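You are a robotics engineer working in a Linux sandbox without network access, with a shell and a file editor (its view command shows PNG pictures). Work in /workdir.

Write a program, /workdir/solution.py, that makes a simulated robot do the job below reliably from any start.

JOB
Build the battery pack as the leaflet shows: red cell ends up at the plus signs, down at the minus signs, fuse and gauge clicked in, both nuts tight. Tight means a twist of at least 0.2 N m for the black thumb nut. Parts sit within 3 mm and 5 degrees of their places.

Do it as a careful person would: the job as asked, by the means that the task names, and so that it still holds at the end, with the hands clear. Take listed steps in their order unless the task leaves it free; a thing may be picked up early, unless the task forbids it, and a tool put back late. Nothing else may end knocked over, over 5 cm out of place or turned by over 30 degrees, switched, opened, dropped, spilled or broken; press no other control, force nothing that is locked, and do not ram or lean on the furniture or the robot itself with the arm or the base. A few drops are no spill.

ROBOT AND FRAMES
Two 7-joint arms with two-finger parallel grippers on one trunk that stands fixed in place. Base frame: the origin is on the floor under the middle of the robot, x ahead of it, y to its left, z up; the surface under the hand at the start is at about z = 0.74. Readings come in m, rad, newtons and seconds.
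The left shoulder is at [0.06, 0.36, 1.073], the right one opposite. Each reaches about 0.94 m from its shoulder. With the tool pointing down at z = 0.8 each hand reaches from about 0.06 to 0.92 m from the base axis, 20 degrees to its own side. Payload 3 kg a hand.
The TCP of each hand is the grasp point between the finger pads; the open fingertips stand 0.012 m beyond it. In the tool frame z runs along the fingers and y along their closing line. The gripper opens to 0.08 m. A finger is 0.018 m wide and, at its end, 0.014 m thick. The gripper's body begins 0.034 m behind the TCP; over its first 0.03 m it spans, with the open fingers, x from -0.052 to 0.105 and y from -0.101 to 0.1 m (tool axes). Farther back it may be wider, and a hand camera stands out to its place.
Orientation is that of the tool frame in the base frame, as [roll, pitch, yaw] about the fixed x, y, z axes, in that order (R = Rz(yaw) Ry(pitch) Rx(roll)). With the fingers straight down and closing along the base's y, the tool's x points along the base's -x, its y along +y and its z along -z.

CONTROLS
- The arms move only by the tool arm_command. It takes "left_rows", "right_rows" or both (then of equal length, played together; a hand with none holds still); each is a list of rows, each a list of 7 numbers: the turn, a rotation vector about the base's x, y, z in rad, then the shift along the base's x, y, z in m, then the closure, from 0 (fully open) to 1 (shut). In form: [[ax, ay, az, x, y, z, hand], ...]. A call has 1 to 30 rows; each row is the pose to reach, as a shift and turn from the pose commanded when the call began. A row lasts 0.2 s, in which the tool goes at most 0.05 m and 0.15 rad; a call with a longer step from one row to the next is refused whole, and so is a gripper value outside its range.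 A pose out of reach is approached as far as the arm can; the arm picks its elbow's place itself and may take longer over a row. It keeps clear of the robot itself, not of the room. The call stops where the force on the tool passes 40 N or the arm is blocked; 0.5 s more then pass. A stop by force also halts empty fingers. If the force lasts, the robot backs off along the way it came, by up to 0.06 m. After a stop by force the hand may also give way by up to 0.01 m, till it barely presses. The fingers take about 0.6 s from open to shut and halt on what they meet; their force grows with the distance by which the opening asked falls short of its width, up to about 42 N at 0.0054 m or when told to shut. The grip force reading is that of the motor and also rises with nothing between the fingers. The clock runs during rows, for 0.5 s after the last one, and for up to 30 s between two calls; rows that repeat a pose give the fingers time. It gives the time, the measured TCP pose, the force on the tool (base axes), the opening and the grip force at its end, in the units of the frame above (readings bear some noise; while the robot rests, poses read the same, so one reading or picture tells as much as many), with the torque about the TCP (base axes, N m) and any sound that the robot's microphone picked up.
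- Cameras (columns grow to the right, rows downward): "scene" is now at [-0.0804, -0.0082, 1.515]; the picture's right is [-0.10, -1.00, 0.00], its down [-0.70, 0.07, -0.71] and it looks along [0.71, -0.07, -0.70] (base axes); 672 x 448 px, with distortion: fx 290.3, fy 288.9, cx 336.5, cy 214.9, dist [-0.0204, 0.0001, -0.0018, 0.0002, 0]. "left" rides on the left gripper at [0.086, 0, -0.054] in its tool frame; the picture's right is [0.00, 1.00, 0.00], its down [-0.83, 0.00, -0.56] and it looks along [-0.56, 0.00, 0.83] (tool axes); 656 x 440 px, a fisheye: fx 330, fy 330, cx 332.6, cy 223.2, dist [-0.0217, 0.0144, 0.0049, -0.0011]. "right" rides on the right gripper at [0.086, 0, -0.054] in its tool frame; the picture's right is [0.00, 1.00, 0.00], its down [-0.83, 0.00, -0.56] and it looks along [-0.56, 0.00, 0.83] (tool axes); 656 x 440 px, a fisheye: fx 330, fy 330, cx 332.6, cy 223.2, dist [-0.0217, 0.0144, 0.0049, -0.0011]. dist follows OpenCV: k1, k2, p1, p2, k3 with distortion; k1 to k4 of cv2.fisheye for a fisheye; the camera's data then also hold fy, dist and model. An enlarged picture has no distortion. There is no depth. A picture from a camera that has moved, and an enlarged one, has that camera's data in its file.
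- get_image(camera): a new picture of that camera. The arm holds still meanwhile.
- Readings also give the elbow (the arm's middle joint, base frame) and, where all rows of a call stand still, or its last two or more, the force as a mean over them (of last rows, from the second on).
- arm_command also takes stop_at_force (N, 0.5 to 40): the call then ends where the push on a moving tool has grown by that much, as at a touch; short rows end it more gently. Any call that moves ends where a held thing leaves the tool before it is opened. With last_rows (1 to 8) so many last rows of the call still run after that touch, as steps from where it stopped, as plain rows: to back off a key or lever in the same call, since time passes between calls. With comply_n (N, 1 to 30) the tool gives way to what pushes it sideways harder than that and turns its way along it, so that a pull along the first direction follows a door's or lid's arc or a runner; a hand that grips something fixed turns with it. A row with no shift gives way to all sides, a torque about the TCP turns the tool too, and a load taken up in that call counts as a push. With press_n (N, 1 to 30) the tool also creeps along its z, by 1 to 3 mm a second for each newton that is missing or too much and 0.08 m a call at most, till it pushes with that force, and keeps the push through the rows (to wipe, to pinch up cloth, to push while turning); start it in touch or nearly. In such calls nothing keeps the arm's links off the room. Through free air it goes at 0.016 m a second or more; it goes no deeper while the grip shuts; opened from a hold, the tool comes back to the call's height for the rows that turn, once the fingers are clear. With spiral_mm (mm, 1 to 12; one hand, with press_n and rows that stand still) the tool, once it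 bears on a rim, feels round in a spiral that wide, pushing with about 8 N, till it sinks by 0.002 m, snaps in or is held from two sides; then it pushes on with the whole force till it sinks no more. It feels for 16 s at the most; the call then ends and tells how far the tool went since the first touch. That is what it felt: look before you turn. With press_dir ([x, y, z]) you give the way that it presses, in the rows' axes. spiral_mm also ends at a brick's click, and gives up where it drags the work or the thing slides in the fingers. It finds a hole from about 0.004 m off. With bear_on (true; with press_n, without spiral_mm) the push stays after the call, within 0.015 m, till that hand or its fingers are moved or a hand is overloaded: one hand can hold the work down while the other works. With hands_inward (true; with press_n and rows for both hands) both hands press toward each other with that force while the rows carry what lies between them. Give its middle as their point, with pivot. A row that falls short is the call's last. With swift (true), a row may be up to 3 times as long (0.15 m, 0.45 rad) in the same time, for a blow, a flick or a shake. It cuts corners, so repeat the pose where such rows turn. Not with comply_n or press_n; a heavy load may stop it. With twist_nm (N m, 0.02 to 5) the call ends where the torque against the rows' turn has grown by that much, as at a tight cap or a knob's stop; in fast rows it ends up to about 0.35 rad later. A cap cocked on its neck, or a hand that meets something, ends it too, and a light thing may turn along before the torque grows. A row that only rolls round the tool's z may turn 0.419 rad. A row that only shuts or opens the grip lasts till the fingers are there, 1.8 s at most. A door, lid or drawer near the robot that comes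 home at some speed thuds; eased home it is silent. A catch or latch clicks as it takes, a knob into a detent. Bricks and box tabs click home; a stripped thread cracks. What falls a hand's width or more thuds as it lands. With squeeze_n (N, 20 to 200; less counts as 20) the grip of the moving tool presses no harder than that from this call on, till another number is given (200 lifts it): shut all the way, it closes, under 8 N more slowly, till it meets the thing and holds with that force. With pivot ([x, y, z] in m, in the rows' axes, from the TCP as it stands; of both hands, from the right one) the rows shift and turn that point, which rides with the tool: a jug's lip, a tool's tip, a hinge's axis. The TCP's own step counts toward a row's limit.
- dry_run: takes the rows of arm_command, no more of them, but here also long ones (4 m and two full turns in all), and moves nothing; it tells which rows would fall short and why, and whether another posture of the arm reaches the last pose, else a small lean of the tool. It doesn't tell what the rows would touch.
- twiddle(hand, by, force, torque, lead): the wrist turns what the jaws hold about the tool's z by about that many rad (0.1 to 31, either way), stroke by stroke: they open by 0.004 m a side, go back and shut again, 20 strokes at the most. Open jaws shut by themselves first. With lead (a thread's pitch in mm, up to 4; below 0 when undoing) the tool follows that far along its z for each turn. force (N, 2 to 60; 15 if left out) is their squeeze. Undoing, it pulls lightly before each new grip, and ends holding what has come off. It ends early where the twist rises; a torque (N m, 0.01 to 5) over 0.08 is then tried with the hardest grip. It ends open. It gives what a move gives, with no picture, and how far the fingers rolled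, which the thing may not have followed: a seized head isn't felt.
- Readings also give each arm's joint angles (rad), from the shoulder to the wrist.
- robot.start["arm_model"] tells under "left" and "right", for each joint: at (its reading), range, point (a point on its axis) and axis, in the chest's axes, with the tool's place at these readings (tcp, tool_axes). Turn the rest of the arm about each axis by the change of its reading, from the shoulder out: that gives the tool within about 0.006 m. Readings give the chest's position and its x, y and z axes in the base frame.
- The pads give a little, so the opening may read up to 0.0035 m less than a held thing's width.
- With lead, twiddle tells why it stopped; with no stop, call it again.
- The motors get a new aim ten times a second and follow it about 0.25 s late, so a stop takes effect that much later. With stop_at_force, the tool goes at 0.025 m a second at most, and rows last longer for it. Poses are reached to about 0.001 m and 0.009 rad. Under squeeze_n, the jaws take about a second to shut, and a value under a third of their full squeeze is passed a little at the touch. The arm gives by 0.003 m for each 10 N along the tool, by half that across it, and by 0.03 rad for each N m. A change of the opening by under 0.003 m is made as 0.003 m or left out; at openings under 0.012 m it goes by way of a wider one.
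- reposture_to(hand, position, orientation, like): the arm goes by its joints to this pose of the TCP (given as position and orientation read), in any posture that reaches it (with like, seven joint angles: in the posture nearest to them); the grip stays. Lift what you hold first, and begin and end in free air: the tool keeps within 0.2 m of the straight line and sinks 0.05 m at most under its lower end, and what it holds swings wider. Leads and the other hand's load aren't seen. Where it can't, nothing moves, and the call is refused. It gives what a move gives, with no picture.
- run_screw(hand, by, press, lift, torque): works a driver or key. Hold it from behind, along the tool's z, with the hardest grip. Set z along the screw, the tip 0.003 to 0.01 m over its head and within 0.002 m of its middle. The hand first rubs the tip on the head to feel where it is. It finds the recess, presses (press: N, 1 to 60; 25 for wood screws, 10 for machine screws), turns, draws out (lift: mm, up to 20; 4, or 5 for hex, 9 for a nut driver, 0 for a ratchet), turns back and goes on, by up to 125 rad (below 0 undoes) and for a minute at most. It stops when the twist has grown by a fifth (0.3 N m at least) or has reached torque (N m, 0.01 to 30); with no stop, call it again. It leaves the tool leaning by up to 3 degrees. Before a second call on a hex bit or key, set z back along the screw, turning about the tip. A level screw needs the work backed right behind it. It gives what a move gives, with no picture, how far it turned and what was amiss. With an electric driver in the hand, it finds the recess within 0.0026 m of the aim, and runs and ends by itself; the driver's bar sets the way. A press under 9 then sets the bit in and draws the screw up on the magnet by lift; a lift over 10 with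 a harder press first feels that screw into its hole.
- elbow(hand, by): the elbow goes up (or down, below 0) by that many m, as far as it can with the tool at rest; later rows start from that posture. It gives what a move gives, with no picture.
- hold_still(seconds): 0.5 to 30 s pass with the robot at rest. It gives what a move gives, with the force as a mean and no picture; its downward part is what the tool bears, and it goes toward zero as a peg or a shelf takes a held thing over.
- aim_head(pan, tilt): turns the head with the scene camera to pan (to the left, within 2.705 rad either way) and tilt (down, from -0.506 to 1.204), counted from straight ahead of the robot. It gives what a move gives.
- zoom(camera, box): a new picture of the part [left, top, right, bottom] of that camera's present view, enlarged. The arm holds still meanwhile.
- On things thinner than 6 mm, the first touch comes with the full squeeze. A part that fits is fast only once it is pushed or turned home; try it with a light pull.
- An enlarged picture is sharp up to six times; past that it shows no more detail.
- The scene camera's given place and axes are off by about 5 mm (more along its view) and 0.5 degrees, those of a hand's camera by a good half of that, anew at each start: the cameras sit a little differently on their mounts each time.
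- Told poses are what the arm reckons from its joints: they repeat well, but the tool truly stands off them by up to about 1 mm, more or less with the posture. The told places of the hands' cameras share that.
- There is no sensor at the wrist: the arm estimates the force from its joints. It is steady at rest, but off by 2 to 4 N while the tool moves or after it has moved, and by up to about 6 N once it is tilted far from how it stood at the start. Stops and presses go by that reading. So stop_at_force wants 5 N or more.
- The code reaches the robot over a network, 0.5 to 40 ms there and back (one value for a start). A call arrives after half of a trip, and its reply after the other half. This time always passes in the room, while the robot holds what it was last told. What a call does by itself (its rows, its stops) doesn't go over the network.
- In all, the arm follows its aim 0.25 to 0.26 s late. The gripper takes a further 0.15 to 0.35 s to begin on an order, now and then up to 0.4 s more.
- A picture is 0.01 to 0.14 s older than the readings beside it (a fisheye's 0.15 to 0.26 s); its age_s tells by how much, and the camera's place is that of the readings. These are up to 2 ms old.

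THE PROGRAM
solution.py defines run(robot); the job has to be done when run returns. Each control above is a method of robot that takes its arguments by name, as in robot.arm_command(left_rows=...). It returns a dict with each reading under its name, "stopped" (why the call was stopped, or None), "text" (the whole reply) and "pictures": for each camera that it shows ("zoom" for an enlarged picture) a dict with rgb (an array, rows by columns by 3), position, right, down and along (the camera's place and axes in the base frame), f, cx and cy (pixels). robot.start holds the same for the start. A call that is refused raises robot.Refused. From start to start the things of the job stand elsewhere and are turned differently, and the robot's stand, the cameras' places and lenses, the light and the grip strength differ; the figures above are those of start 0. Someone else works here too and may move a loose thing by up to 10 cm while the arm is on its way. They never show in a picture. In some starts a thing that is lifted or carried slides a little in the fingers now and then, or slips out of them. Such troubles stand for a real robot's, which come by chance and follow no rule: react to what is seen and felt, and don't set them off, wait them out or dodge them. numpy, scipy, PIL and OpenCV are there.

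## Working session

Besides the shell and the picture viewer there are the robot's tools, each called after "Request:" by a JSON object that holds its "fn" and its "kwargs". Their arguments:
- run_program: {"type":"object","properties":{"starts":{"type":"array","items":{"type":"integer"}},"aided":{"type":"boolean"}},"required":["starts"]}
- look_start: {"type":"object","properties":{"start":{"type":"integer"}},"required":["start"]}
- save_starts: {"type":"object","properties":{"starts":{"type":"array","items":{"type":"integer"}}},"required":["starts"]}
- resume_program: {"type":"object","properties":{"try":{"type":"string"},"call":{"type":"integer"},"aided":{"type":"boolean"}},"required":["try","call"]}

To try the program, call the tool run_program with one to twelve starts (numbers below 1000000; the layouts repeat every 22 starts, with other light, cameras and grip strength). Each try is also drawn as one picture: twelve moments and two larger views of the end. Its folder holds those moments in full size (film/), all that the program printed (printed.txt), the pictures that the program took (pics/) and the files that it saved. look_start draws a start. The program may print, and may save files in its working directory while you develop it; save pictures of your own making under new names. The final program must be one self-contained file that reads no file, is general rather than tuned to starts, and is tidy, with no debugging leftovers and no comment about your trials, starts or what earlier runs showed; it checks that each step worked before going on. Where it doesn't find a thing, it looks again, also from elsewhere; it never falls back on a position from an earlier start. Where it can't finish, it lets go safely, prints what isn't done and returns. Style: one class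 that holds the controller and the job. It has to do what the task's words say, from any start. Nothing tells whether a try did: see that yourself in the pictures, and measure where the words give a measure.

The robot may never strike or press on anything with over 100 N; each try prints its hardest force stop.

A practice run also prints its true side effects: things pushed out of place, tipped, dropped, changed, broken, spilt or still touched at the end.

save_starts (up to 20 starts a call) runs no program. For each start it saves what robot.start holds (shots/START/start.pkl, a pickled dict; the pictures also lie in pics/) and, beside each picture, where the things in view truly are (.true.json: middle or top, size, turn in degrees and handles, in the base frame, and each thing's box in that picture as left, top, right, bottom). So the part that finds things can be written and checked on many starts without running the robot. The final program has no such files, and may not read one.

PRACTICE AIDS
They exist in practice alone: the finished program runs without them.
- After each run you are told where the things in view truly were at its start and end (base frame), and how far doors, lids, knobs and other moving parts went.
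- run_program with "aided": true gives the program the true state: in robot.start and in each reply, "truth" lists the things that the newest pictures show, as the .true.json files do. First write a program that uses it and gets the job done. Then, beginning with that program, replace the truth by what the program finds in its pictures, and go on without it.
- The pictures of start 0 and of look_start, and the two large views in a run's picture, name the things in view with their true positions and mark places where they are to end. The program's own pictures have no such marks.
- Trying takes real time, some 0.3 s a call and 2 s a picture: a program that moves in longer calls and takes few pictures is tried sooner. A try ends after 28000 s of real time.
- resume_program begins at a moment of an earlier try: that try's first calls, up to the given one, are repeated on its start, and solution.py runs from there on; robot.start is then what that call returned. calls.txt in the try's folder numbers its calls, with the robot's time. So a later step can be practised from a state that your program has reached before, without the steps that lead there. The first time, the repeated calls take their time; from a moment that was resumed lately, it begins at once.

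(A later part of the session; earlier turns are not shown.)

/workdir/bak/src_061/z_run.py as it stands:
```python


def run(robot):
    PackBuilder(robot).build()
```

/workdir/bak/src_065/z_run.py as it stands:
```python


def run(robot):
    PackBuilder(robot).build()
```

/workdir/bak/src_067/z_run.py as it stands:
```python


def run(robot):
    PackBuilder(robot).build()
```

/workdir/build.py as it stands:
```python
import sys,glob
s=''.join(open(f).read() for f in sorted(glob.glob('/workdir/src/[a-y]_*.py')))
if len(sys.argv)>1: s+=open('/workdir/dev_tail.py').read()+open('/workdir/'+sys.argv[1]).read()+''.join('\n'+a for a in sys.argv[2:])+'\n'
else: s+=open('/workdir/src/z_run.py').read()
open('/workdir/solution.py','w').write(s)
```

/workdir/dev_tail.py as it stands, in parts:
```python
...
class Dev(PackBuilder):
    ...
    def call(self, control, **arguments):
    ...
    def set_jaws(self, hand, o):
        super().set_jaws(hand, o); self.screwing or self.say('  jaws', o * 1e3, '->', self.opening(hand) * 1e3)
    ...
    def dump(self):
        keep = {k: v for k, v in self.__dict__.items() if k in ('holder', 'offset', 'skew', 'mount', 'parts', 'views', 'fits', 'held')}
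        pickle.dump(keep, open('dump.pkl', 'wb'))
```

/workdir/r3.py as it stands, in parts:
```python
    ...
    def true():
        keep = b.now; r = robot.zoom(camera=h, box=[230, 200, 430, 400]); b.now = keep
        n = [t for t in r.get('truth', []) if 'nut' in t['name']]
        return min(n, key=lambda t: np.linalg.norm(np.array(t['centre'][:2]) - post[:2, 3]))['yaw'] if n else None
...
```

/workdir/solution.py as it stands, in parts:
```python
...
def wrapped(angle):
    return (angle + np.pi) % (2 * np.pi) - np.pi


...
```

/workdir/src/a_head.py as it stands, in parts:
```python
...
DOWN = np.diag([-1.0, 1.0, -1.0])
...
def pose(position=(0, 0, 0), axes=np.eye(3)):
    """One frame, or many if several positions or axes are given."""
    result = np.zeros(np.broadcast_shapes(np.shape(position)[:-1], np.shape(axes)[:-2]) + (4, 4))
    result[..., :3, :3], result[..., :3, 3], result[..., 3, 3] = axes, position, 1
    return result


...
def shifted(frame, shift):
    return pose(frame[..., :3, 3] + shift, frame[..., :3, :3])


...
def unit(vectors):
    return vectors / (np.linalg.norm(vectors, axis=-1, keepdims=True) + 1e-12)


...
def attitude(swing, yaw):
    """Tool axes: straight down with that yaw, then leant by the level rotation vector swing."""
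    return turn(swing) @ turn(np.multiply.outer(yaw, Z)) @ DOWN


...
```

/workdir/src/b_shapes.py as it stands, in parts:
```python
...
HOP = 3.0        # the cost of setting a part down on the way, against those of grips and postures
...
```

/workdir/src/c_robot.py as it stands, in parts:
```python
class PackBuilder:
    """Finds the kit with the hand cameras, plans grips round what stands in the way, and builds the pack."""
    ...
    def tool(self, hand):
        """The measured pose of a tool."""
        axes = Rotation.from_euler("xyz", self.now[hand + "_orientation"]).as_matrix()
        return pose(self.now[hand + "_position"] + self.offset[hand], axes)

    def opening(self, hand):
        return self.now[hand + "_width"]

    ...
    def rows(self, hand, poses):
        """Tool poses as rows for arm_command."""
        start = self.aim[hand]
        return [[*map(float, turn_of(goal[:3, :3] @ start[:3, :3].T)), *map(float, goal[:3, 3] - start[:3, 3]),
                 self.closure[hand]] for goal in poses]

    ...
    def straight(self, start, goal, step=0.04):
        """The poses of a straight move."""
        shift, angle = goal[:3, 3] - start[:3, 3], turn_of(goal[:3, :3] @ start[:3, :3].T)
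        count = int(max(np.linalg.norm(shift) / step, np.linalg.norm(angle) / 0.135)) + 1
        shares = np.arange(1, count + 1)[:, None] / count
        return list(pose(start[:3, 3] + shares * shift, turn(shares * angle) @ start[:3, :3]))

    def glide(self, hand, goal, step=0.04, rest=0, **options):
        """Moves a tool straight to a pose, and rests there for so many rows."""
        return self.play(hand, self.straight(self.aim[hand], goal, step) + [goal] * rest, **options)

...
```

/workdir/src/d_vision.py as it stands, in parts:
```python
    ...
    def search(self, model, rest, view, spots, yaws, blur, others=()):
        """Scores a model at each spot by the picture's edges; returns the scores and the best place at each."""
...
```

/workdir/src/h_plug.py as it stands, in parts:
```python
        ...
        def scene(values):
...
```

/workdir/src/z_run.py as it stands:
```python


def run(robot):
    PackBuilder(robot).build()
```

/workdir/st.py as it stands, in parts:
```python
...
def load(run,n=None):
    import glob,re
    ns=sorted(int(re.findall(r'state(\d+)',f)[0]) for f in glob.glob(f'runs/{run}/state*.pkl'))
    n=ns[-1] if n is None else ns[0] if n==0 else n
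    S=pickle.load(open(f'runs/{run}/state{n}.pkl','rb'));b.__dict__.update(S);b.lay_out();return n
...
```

View /workdir/v/b.png

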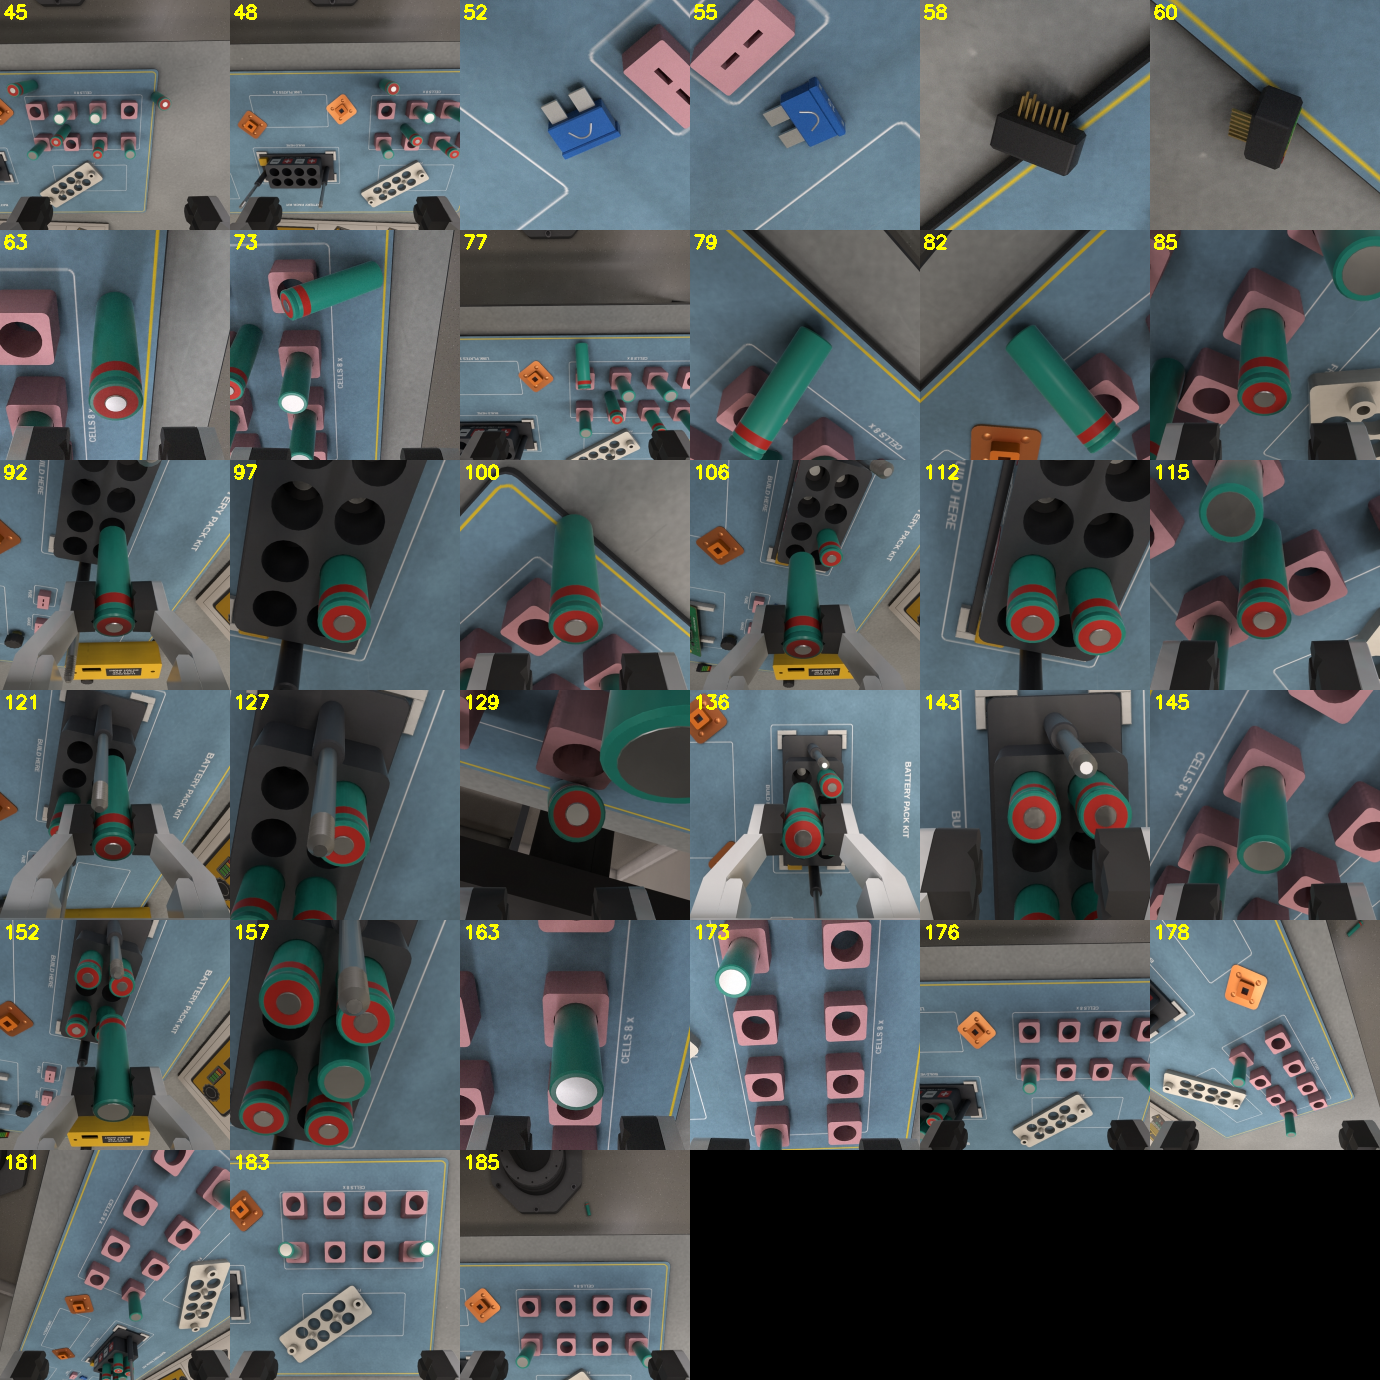

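View /workdir/v/c.png

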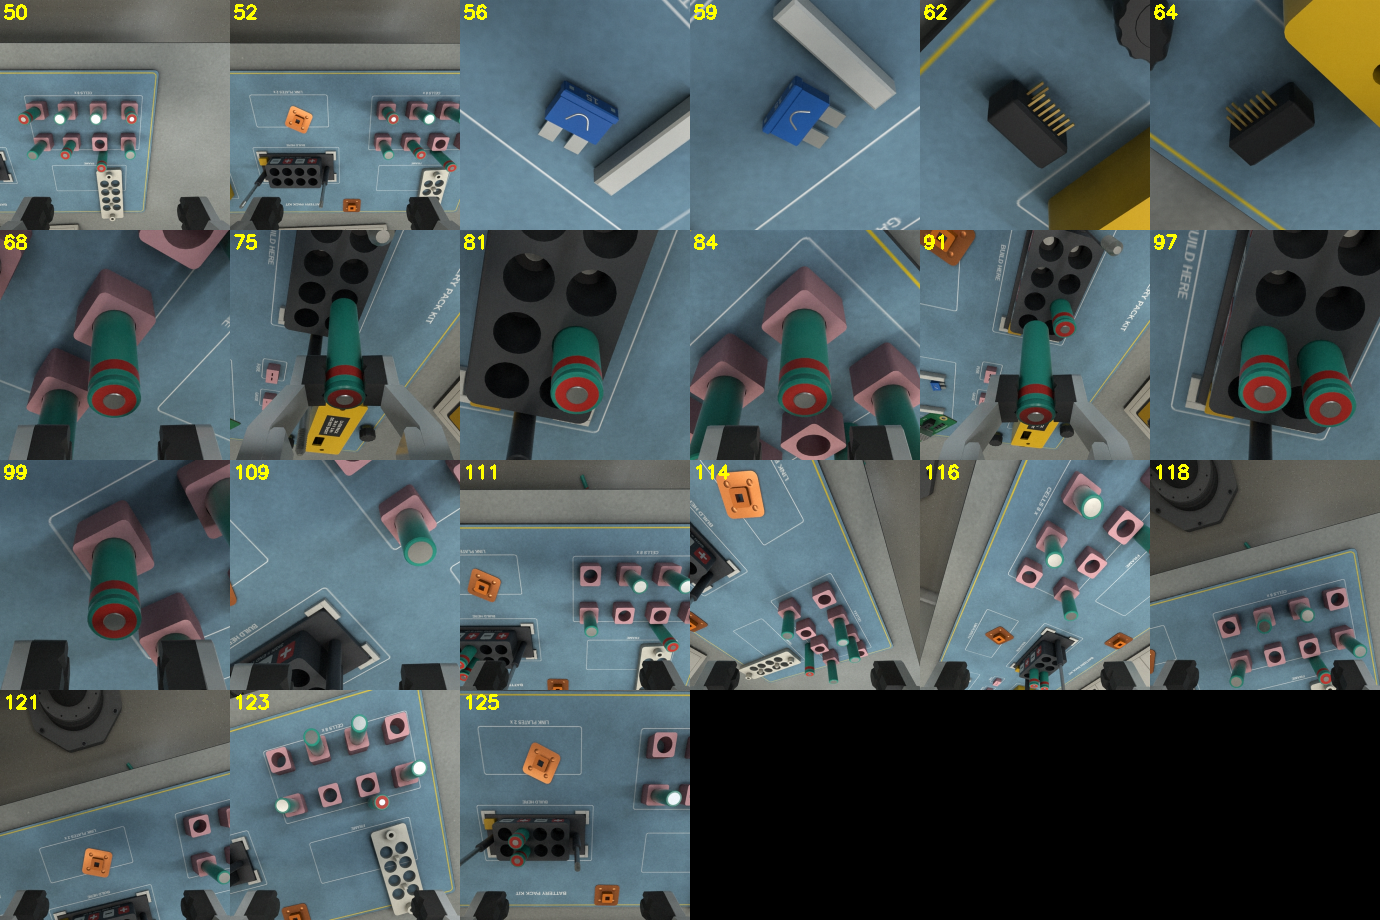

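View /workdir/v/a.png

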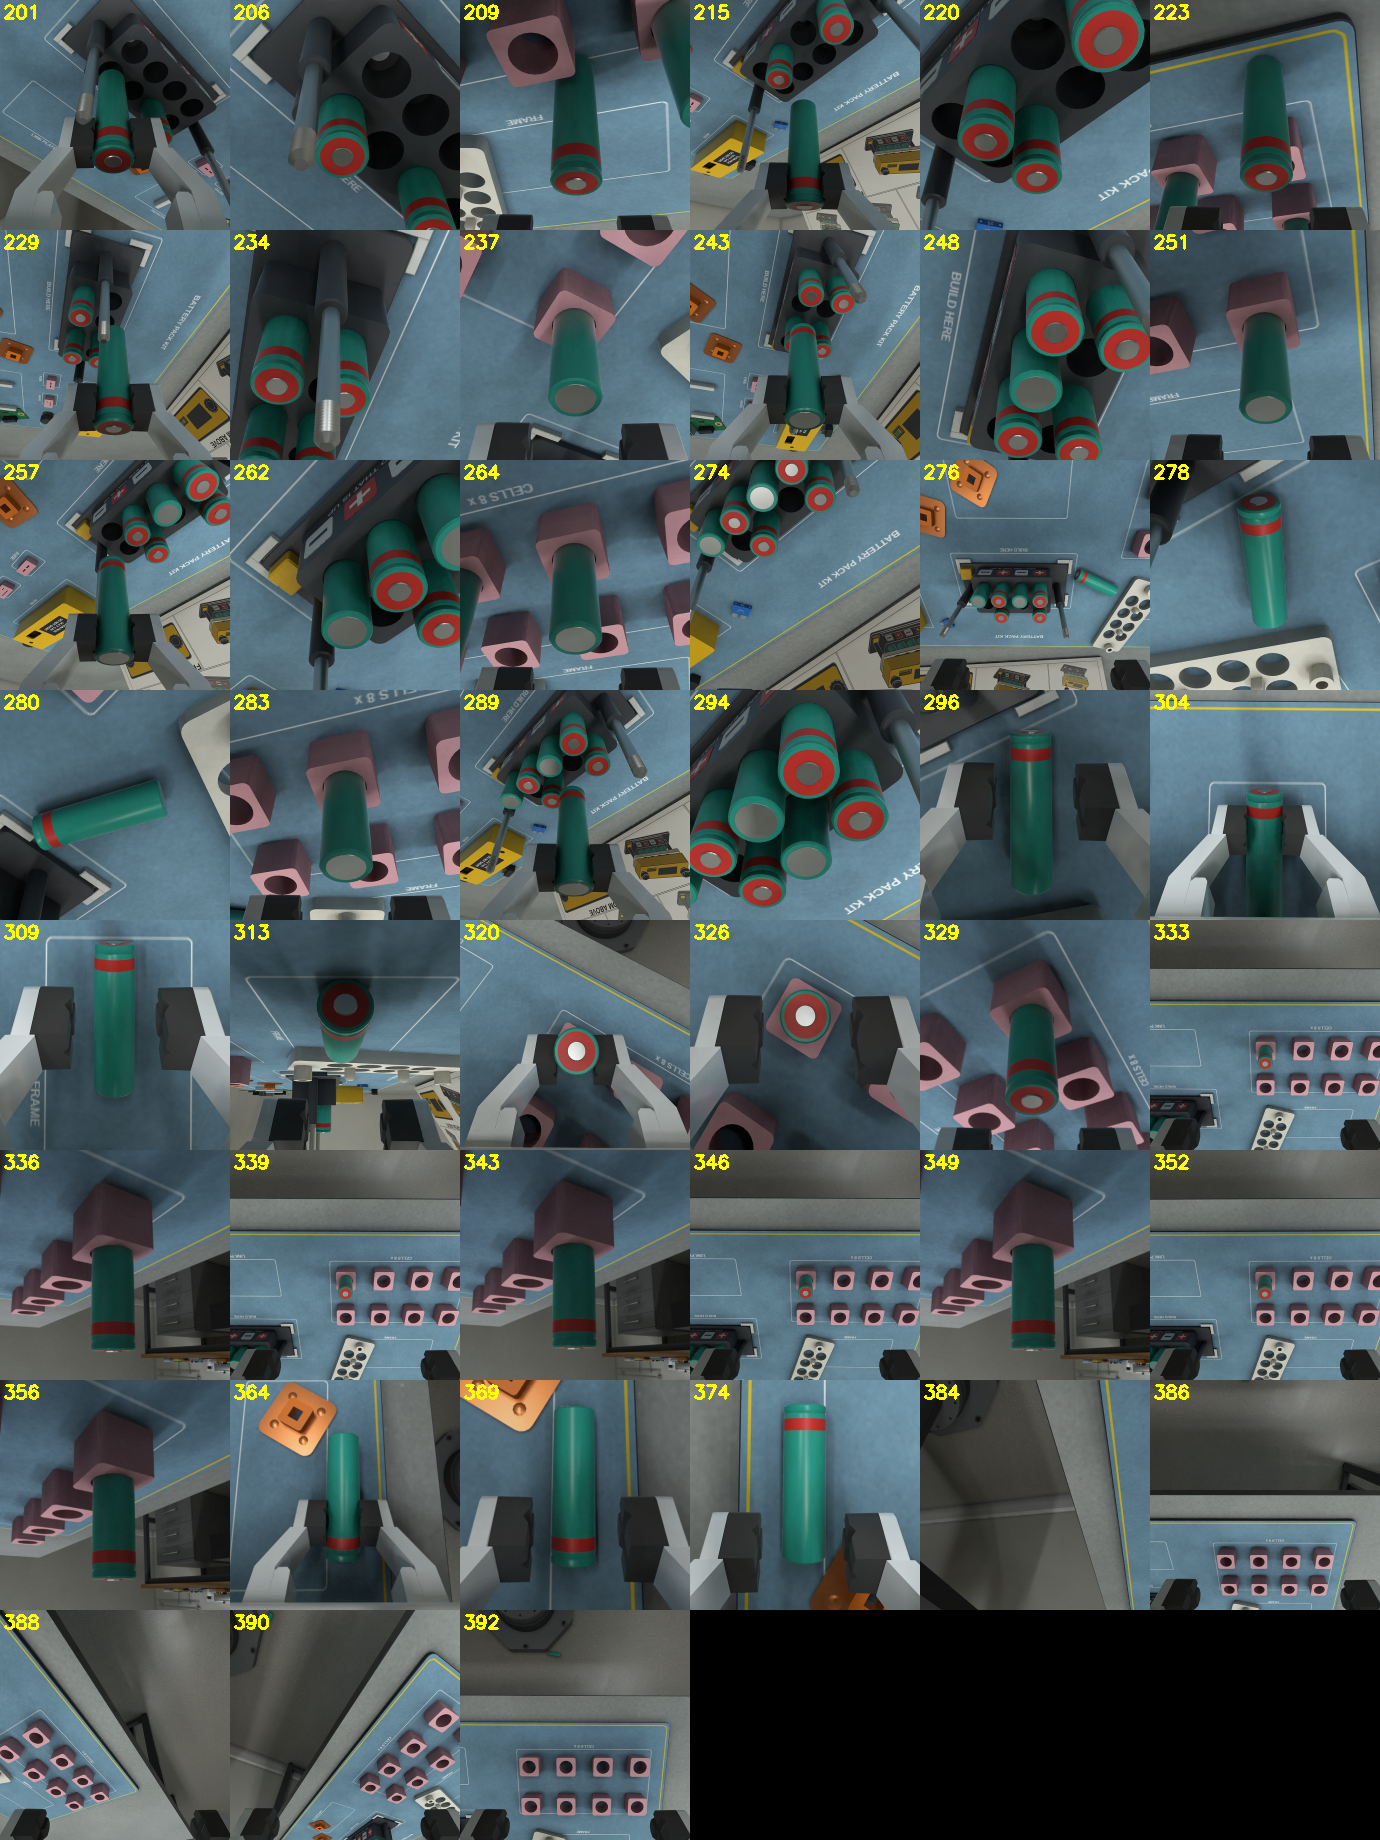

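```bash
cd /workdir; cat > g14.py <<'EOF'
import glob,re,numpy as np
vec=lambda s:np.array(re.search(r'\[([^\]]*)\] tilt',s).group(1).split(),float)
for r in sorted(glob.glob('runs/0[4-6]*_start*')):
    try: L=open(r+'/log.txt').read().split('\n')
    except: continue
    for i,l in enumerate(L):
        if 'the cell slipped' in l:
            hop=[x for x in L[:i] if ' HOP ' in x]
            if not hop: continue
            hop=hop[-1]; st=[x for x in L[max(0,i-4):i] if 'stoptext' in x and 'row' in x]
            f=[x for x in L[i:i+60] if 'FORGET cell' in x and 'PRINT' not in x]; n=[x for x in L[i:i+400] if '  now ' in x and 'PRINT' not in x]
            if not f or not n: print(r[5:],'?',hop[:120]); continue
            a,b,c=vec(hop[hop.index('from'):]),vec(f[0]),vec(n[0])
            print(r[5:].replace('_start',':'),*hop.split('HOP cell ')[1].split()[:2],'lean',*hop.split('lean ')[1].split()[:2],'from',a.round(),'at',(b-[0,0,45]).round(),'->',c.round(),'d',(c-b)[:2].round(),n[0].split('tilt')[1].strip()[:44], st[-1].split('row')[1][:3] if st else '')
EOF
python g14.py
```

```text
040:24 left goal lean 0 0 from [-282. -126.   32.] at [-268. -120.   61.] -> [-290.  -87.    9.] d [-21.  33.] 90.0 yaw 50.3 missing [] 
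040:31 left goal lean 0 0 from [-227. -125.   32.] at [-216. -119.   62.] -> [-236.  -88.    9.] d [-20.  31.] 90.0 yaw -83.9 missing [] 
040:31 left goal lean 0 0 from [-335.  -63.   32.] at [-312.  -59.   67.] -> [-334.  -97.    9.] d [-23. -38.] 90.0 yaw -83.9 missing [] 
040:31 left goal lean 0 0 from [-281. -125.   32.] at [-276. -123.   62.] -> [-281. -125.   32.] d [-4. -2.] 0.1 yaw 90.0 missing [] 
040:31 right stage lean 30 0 from [-236.  -88.    9.] at [-227.  -94.   40.] -> [-240.  -90.    9.] d [-13.   3.] 90.0 yaw -83.9 missing [] 
046:68 right goal lean 0 0 from [-160. -179.   32.] at [-160. -179.   62.] -> [-159. -174.   32.] d [0. 5.] 0.0 yaw 90.0 missing [] 
046:72 right goal lean 0 0 from [-173.  -63.   32.] at [-148.  -53.   75.] -> [-176.  -94.   31.] d [-28. -42.] 90.0 yaw 88.7 missing [] 
046:76 left goal lean 0 0 from [-281. -126.   32.] at [-246. -112.   63.] -> [-316.  -95.   31.] d [-70.  18.] 90.0 yaw -41.2 missing [] 
052:11 left goal lean 7 7 from [-227.  -63.   32.] at [-192.  -53.   74.] -> [-215.  -27.   19.] d [-22.  26.] 89.6 yaw 5.7 missing [] 
052:15 left goal lean 7 7 from [-213.  -28.   32.] at [-76. -16. 114.] -> [-114.    6.    9.] d [-38.  23.] 90.0 yaw -177.1 missing [] 
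052:15 left goal lean 0 0 from [-227. -125.   32.] at [-152.  -93.   64.] -> [-186.  -80.   31.] d [-34.  13.] 68.2 yaw -90.5 missing [] 
052:19 right goal lean 22 22 from [-280. -124.   32.] at [-137.  -75.   66.] -> [-122. -114.    9.] d [ 15. -40.] 90.0 yaw 106.4 missing [] 
052:21 left goal lean 0 0 from [-164. -160.   32.] at [-165. -160.   62.] -> [-164. -158.   32.] d [1. 2.] 0.1 yaw 90.0 missing [] 
054:37 left goal lean 7 7 from [-213.  -28.   32.] at [-82. -15. 114.] -> [-106.  -18.   32.] d [-24.  -2.] 0.0 yaw 90.0 missing [] 
054:37 left goal lean 14 14 from [-106.  -18.   32.] at [-105.  -17.   66.] -> [-147.  -31.    9.] d [-42. -14.] 90.0 yaw -163.4 missing [] 
055:90 left goal lean 0 0 from [-281. -126.   32.] at [-258. -117.   62.] -> [-299. -100.    9.] d [-41.  17.] 90.0 yaw -3.6 missing []  4 
055:92 right goal lean 22 22 from [-281. -127.   32.] at [-264. -119.   62.] -> [-310. -128.    9.] d [-46.  -9.] 90.0 yaw -85.4 missing [] 
055:92 right goal lean 0 0 from [-173. -125.   32.] at [-171. -124.   61.] -> [-173. -126.   32.] d [-2. -1.] 0.0 yaw 90.0 missing [] 
055:94 right goal lean 22 22 from [-362. -134.   32.] at [-340. -143.   64.] -> [-359. -131.   32.] d [-18.  12.] 0.0 yaw 90.0 missing []  4 
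056:58 left goal lean 7 7 from [-227.  -64.   32.] at [-227.  -63.   62.] -> [-227.  -63.   32.] d [0. 0.] 0.1 yaw 90.0 missing []  3 
056:61 left goal lean 7 7 from [-280.  -63.   32.] at [-279.  -63.   63.] -> [-281.  -63.   32.] d [-2.  0.] 0.0 yaw 90.0 missing []  4 
056:62 left goal lean 22 22 from [-334.  -62.   32.] at [-322.  -59.   64.] -> [450.  -7.  -1.] d [772.  52.] 90.0 yaw -123.3 missing ['cell']  4 
058:57 right goal lean 0 0 from [-227. -125.   32.] at [-27. -20.  69.] -> [-87. -49.  32.] d [-59. -29.] 0.0 yaw 90.0 missing []  9 
058:78 left goal lean 0 0 from [-227. -124.   32.] at [-80. -48.  69.] -> [-127.  -36.    9.] d [-47.  12.] 90.0 yaw -103.6 missing []  8 
058:85 right goal lean 7 7 from [-227. -125.   32.] at [-223. -122.   62.] -> [-226. -125.   32.] d [-3. -3.] 0.0 yaw 0.0 missing []  4 
061:102 left goal lean 7 7 from [-372. -179.   32.] at [-350. -169.   65.] -> [-367. -180.   32.] d [-16. -11.] 0.1 yaw 90.0 missing []  5 
061:104 left goal lean 7 7 from [-216.  -87.   32.] at [-36.  12.  64.] -> [  1. 111.   9.] d [38. 98.] 90.0 yaw -96.8 missing []  12
061:108 left goal lean 7 7 from [-286.  -37.   32.] at [-281.  -37.   64.] -> [-280.  -38.   32.] d [ 1. -1.] 0.0 yaw 90.0 missing []  4 
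065:116 right goal lean 22 22 from [-223.  -23.   32.] at [-209.  -21.   67.] -> [-225.  -42.   27.] d [-15. -21.] 47.0 yaw 89.4 missing []  4 
065:116 right goal lean 7 7 from [-281. -126.   32.] at [-278. -122.   63.] -> [-281. -125.   32.] d [-3. -3.] 0.0 yaw 90.0 missing [] 
```

```bash
cd /workdir; cat > r4.py <<'EOF'
import json
def run(robot):
    b = PackBuilder(robot); h = 'left'
    def cells(t): return [np.array(x['centre']) for x in t if 'pack cell' in x['name']]
    known = cells(robot.start['truth'])
    rng = np.random.default_rng(int(abs(robot.start['pictures']['scene']['rgb'].astype(np.int64).sum())))
    xs = sorted(round(c[0], 3) for c in known); 
    infoam = [c for c in known if abs(c[0] * 1e3 % 50 - 12) < 1]
    hx = infoam[0][0] + 0.063; hy = min(c[1] for c in infoam) - 0.173
    if abs(max(c[1] for c in infoam) - 0.335 - hy) > 0.002: hy = max(c[1] for c in infoam) - 0.335
    R = attitude(0 * X, -np.pi / 2)
    b.glide('right', pose((0.42, -0.42, 1.03), DOWN))
    out = []; order = rng.permutation(8)
    for k, c in enumerate(sorted(known, key=lambda c: c[1])):
        if c[2] < 0.778 or c[0] > 0.74 or not any(np.linalg.norm(c - o) < 0.002 for o in known): continue
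        high, v = MODES[order[k] % len(MODES)]
        at = pose((c[0], c[1], 0.8), R)
        b.closure[h] = 0.6; b.glide(h, shifted(at, 0.13 * Z), rest=1); b.glide(h, at, 0.03, rest=2); b.set_jaws(h, 0)
        if b.opening(h) < 0.012: b.set_jaws(h, .03); b.glide(h, shifted(at, 0.13 * Z)); continue
        way = unit(np.array([hx, hy, 0]) - c * [1, 1, 0]); room = (c[1] - hy - 0.125) / -way[1]
        if room < 0.03: way, room = X, 0.08
        top = shifted(at, high * Z); s = rng.uniform(0.01, min(0.1, room - 0.015))
        poses = b.straight(at, top) + [top]; n = len(poses)
        ds = np.minimum(np.arange(1, int((s + 0.5 * v) / (0.2 * v)) + 2) * 0.2 * v, room)
        poses += list(shifted(top, np.outer(ds, way))); rows = b.rows(h, poses)
        for row, d in zip(rows[n:], ds):
            if d >= s: row[6] = 0.6
        r = b.call('arm_command', left_rows=rows); b.closure[h] = 0.6; b.aim[h] = b.tool(h)
        b.glide(h, pose((0.55, c[1], 1.0), DOWN), rest=10)
        seen = cells(robot.get_image(camera='left')['truth'])
        new = [o for o in seen if all(np.linalg.norm(o - q) > 0.003 for q in known if q is not c and np.linalg.norm(q - c) > 1e-6)]
        p = c + s * way
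        end = min(new, key=lambda o: np.linalg.norm((o - p)[:2])) if new else np.zeros(3)
        out.append(dict(high=high, v=v, at=list(p - [hx, hy, 0]), end=list(end - [hx, hy, 0]), stop=str(r['stopped'])[:60], n=len(new)))
        known = [o for o in known if np.linalg.norm(o - c) > 1e-6 and o[2] > 0.778] + seen
    json.dump(out, open('drops.json', 'w'))
MODES = [(0.075, 0.21), (0.075, 0.07), (0.032, 0.21), (0.032, 0.07)]
EOF
python build.py r4.py; python - <<'EOF'
import pickle,glob,numpy as np
for s in range(22):
    try:
        import json
        f=glob.glob(f'/workdir/shots/{s}/pics/*scene.true.json') or glob.glob(f'/workdir/shots/{s}/*scene.true.json')
        t=json.load(open(f[0])); t=t if isinstance(t,list) else t.get('things',t)
        print(s,[x['centre'][:2] for x in t if 'cradle' in x['name']],end='; ')
    except Exception as e: print(s,e)
EOF
```

```text
0 []; 1 []; 2 []; 3 []; 4 []; 5 []; 6 []; 7 []; 8 []; 9 []; 10 []; 11 list index out of range
12 list index out of range
13 list index out of range
14 list index out of range
15 list index out of range
16 list index out of range
17 list index out of range
18 list index out of range
19 list index out of range
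20 list index out of range
21 list index out of range
```

```bash
cd /workdir; python - <<'EOF'
s=open('r4.py').read()
a=s.index("    xs = sorted"); b=s.index("    R = attitude")
s=s[:a]+'''    hx, hy = next((c[0] + ox, c[1] - oy) for c in known for ox in (0.063, 0.125) for oy in (0.173, 0.227, 0.281, 0.335)
                  if abs(wrapped((c[0] + ox - 0.025) / 0.05 * 2 * np.pi)) < 0.1 and abs(wrapped((c[1] - oy) / 0.05 * 2 * np.pi)) < 0.1)
    print(round(hx, 3), round(hy, 3), len(known))
'''+s[b:]
open('r4.py','w').write(s)
EOF
python build.py r4.py; python - <<'EOF'
exec(open('/workdir/solution.py').read())
print(attitude(0*X,-np.pi/2).round(2)); print(attitude(0*X,0).round(2))
EOF
```

```text
[[-0.  1.  0.]
 [ 1.  0.  0.]
 [ 0.  0. -1.]]
[[-1.  0.  0.]
 [ 0.  1.  0.]
 [ 0.  0. -1.]]
```

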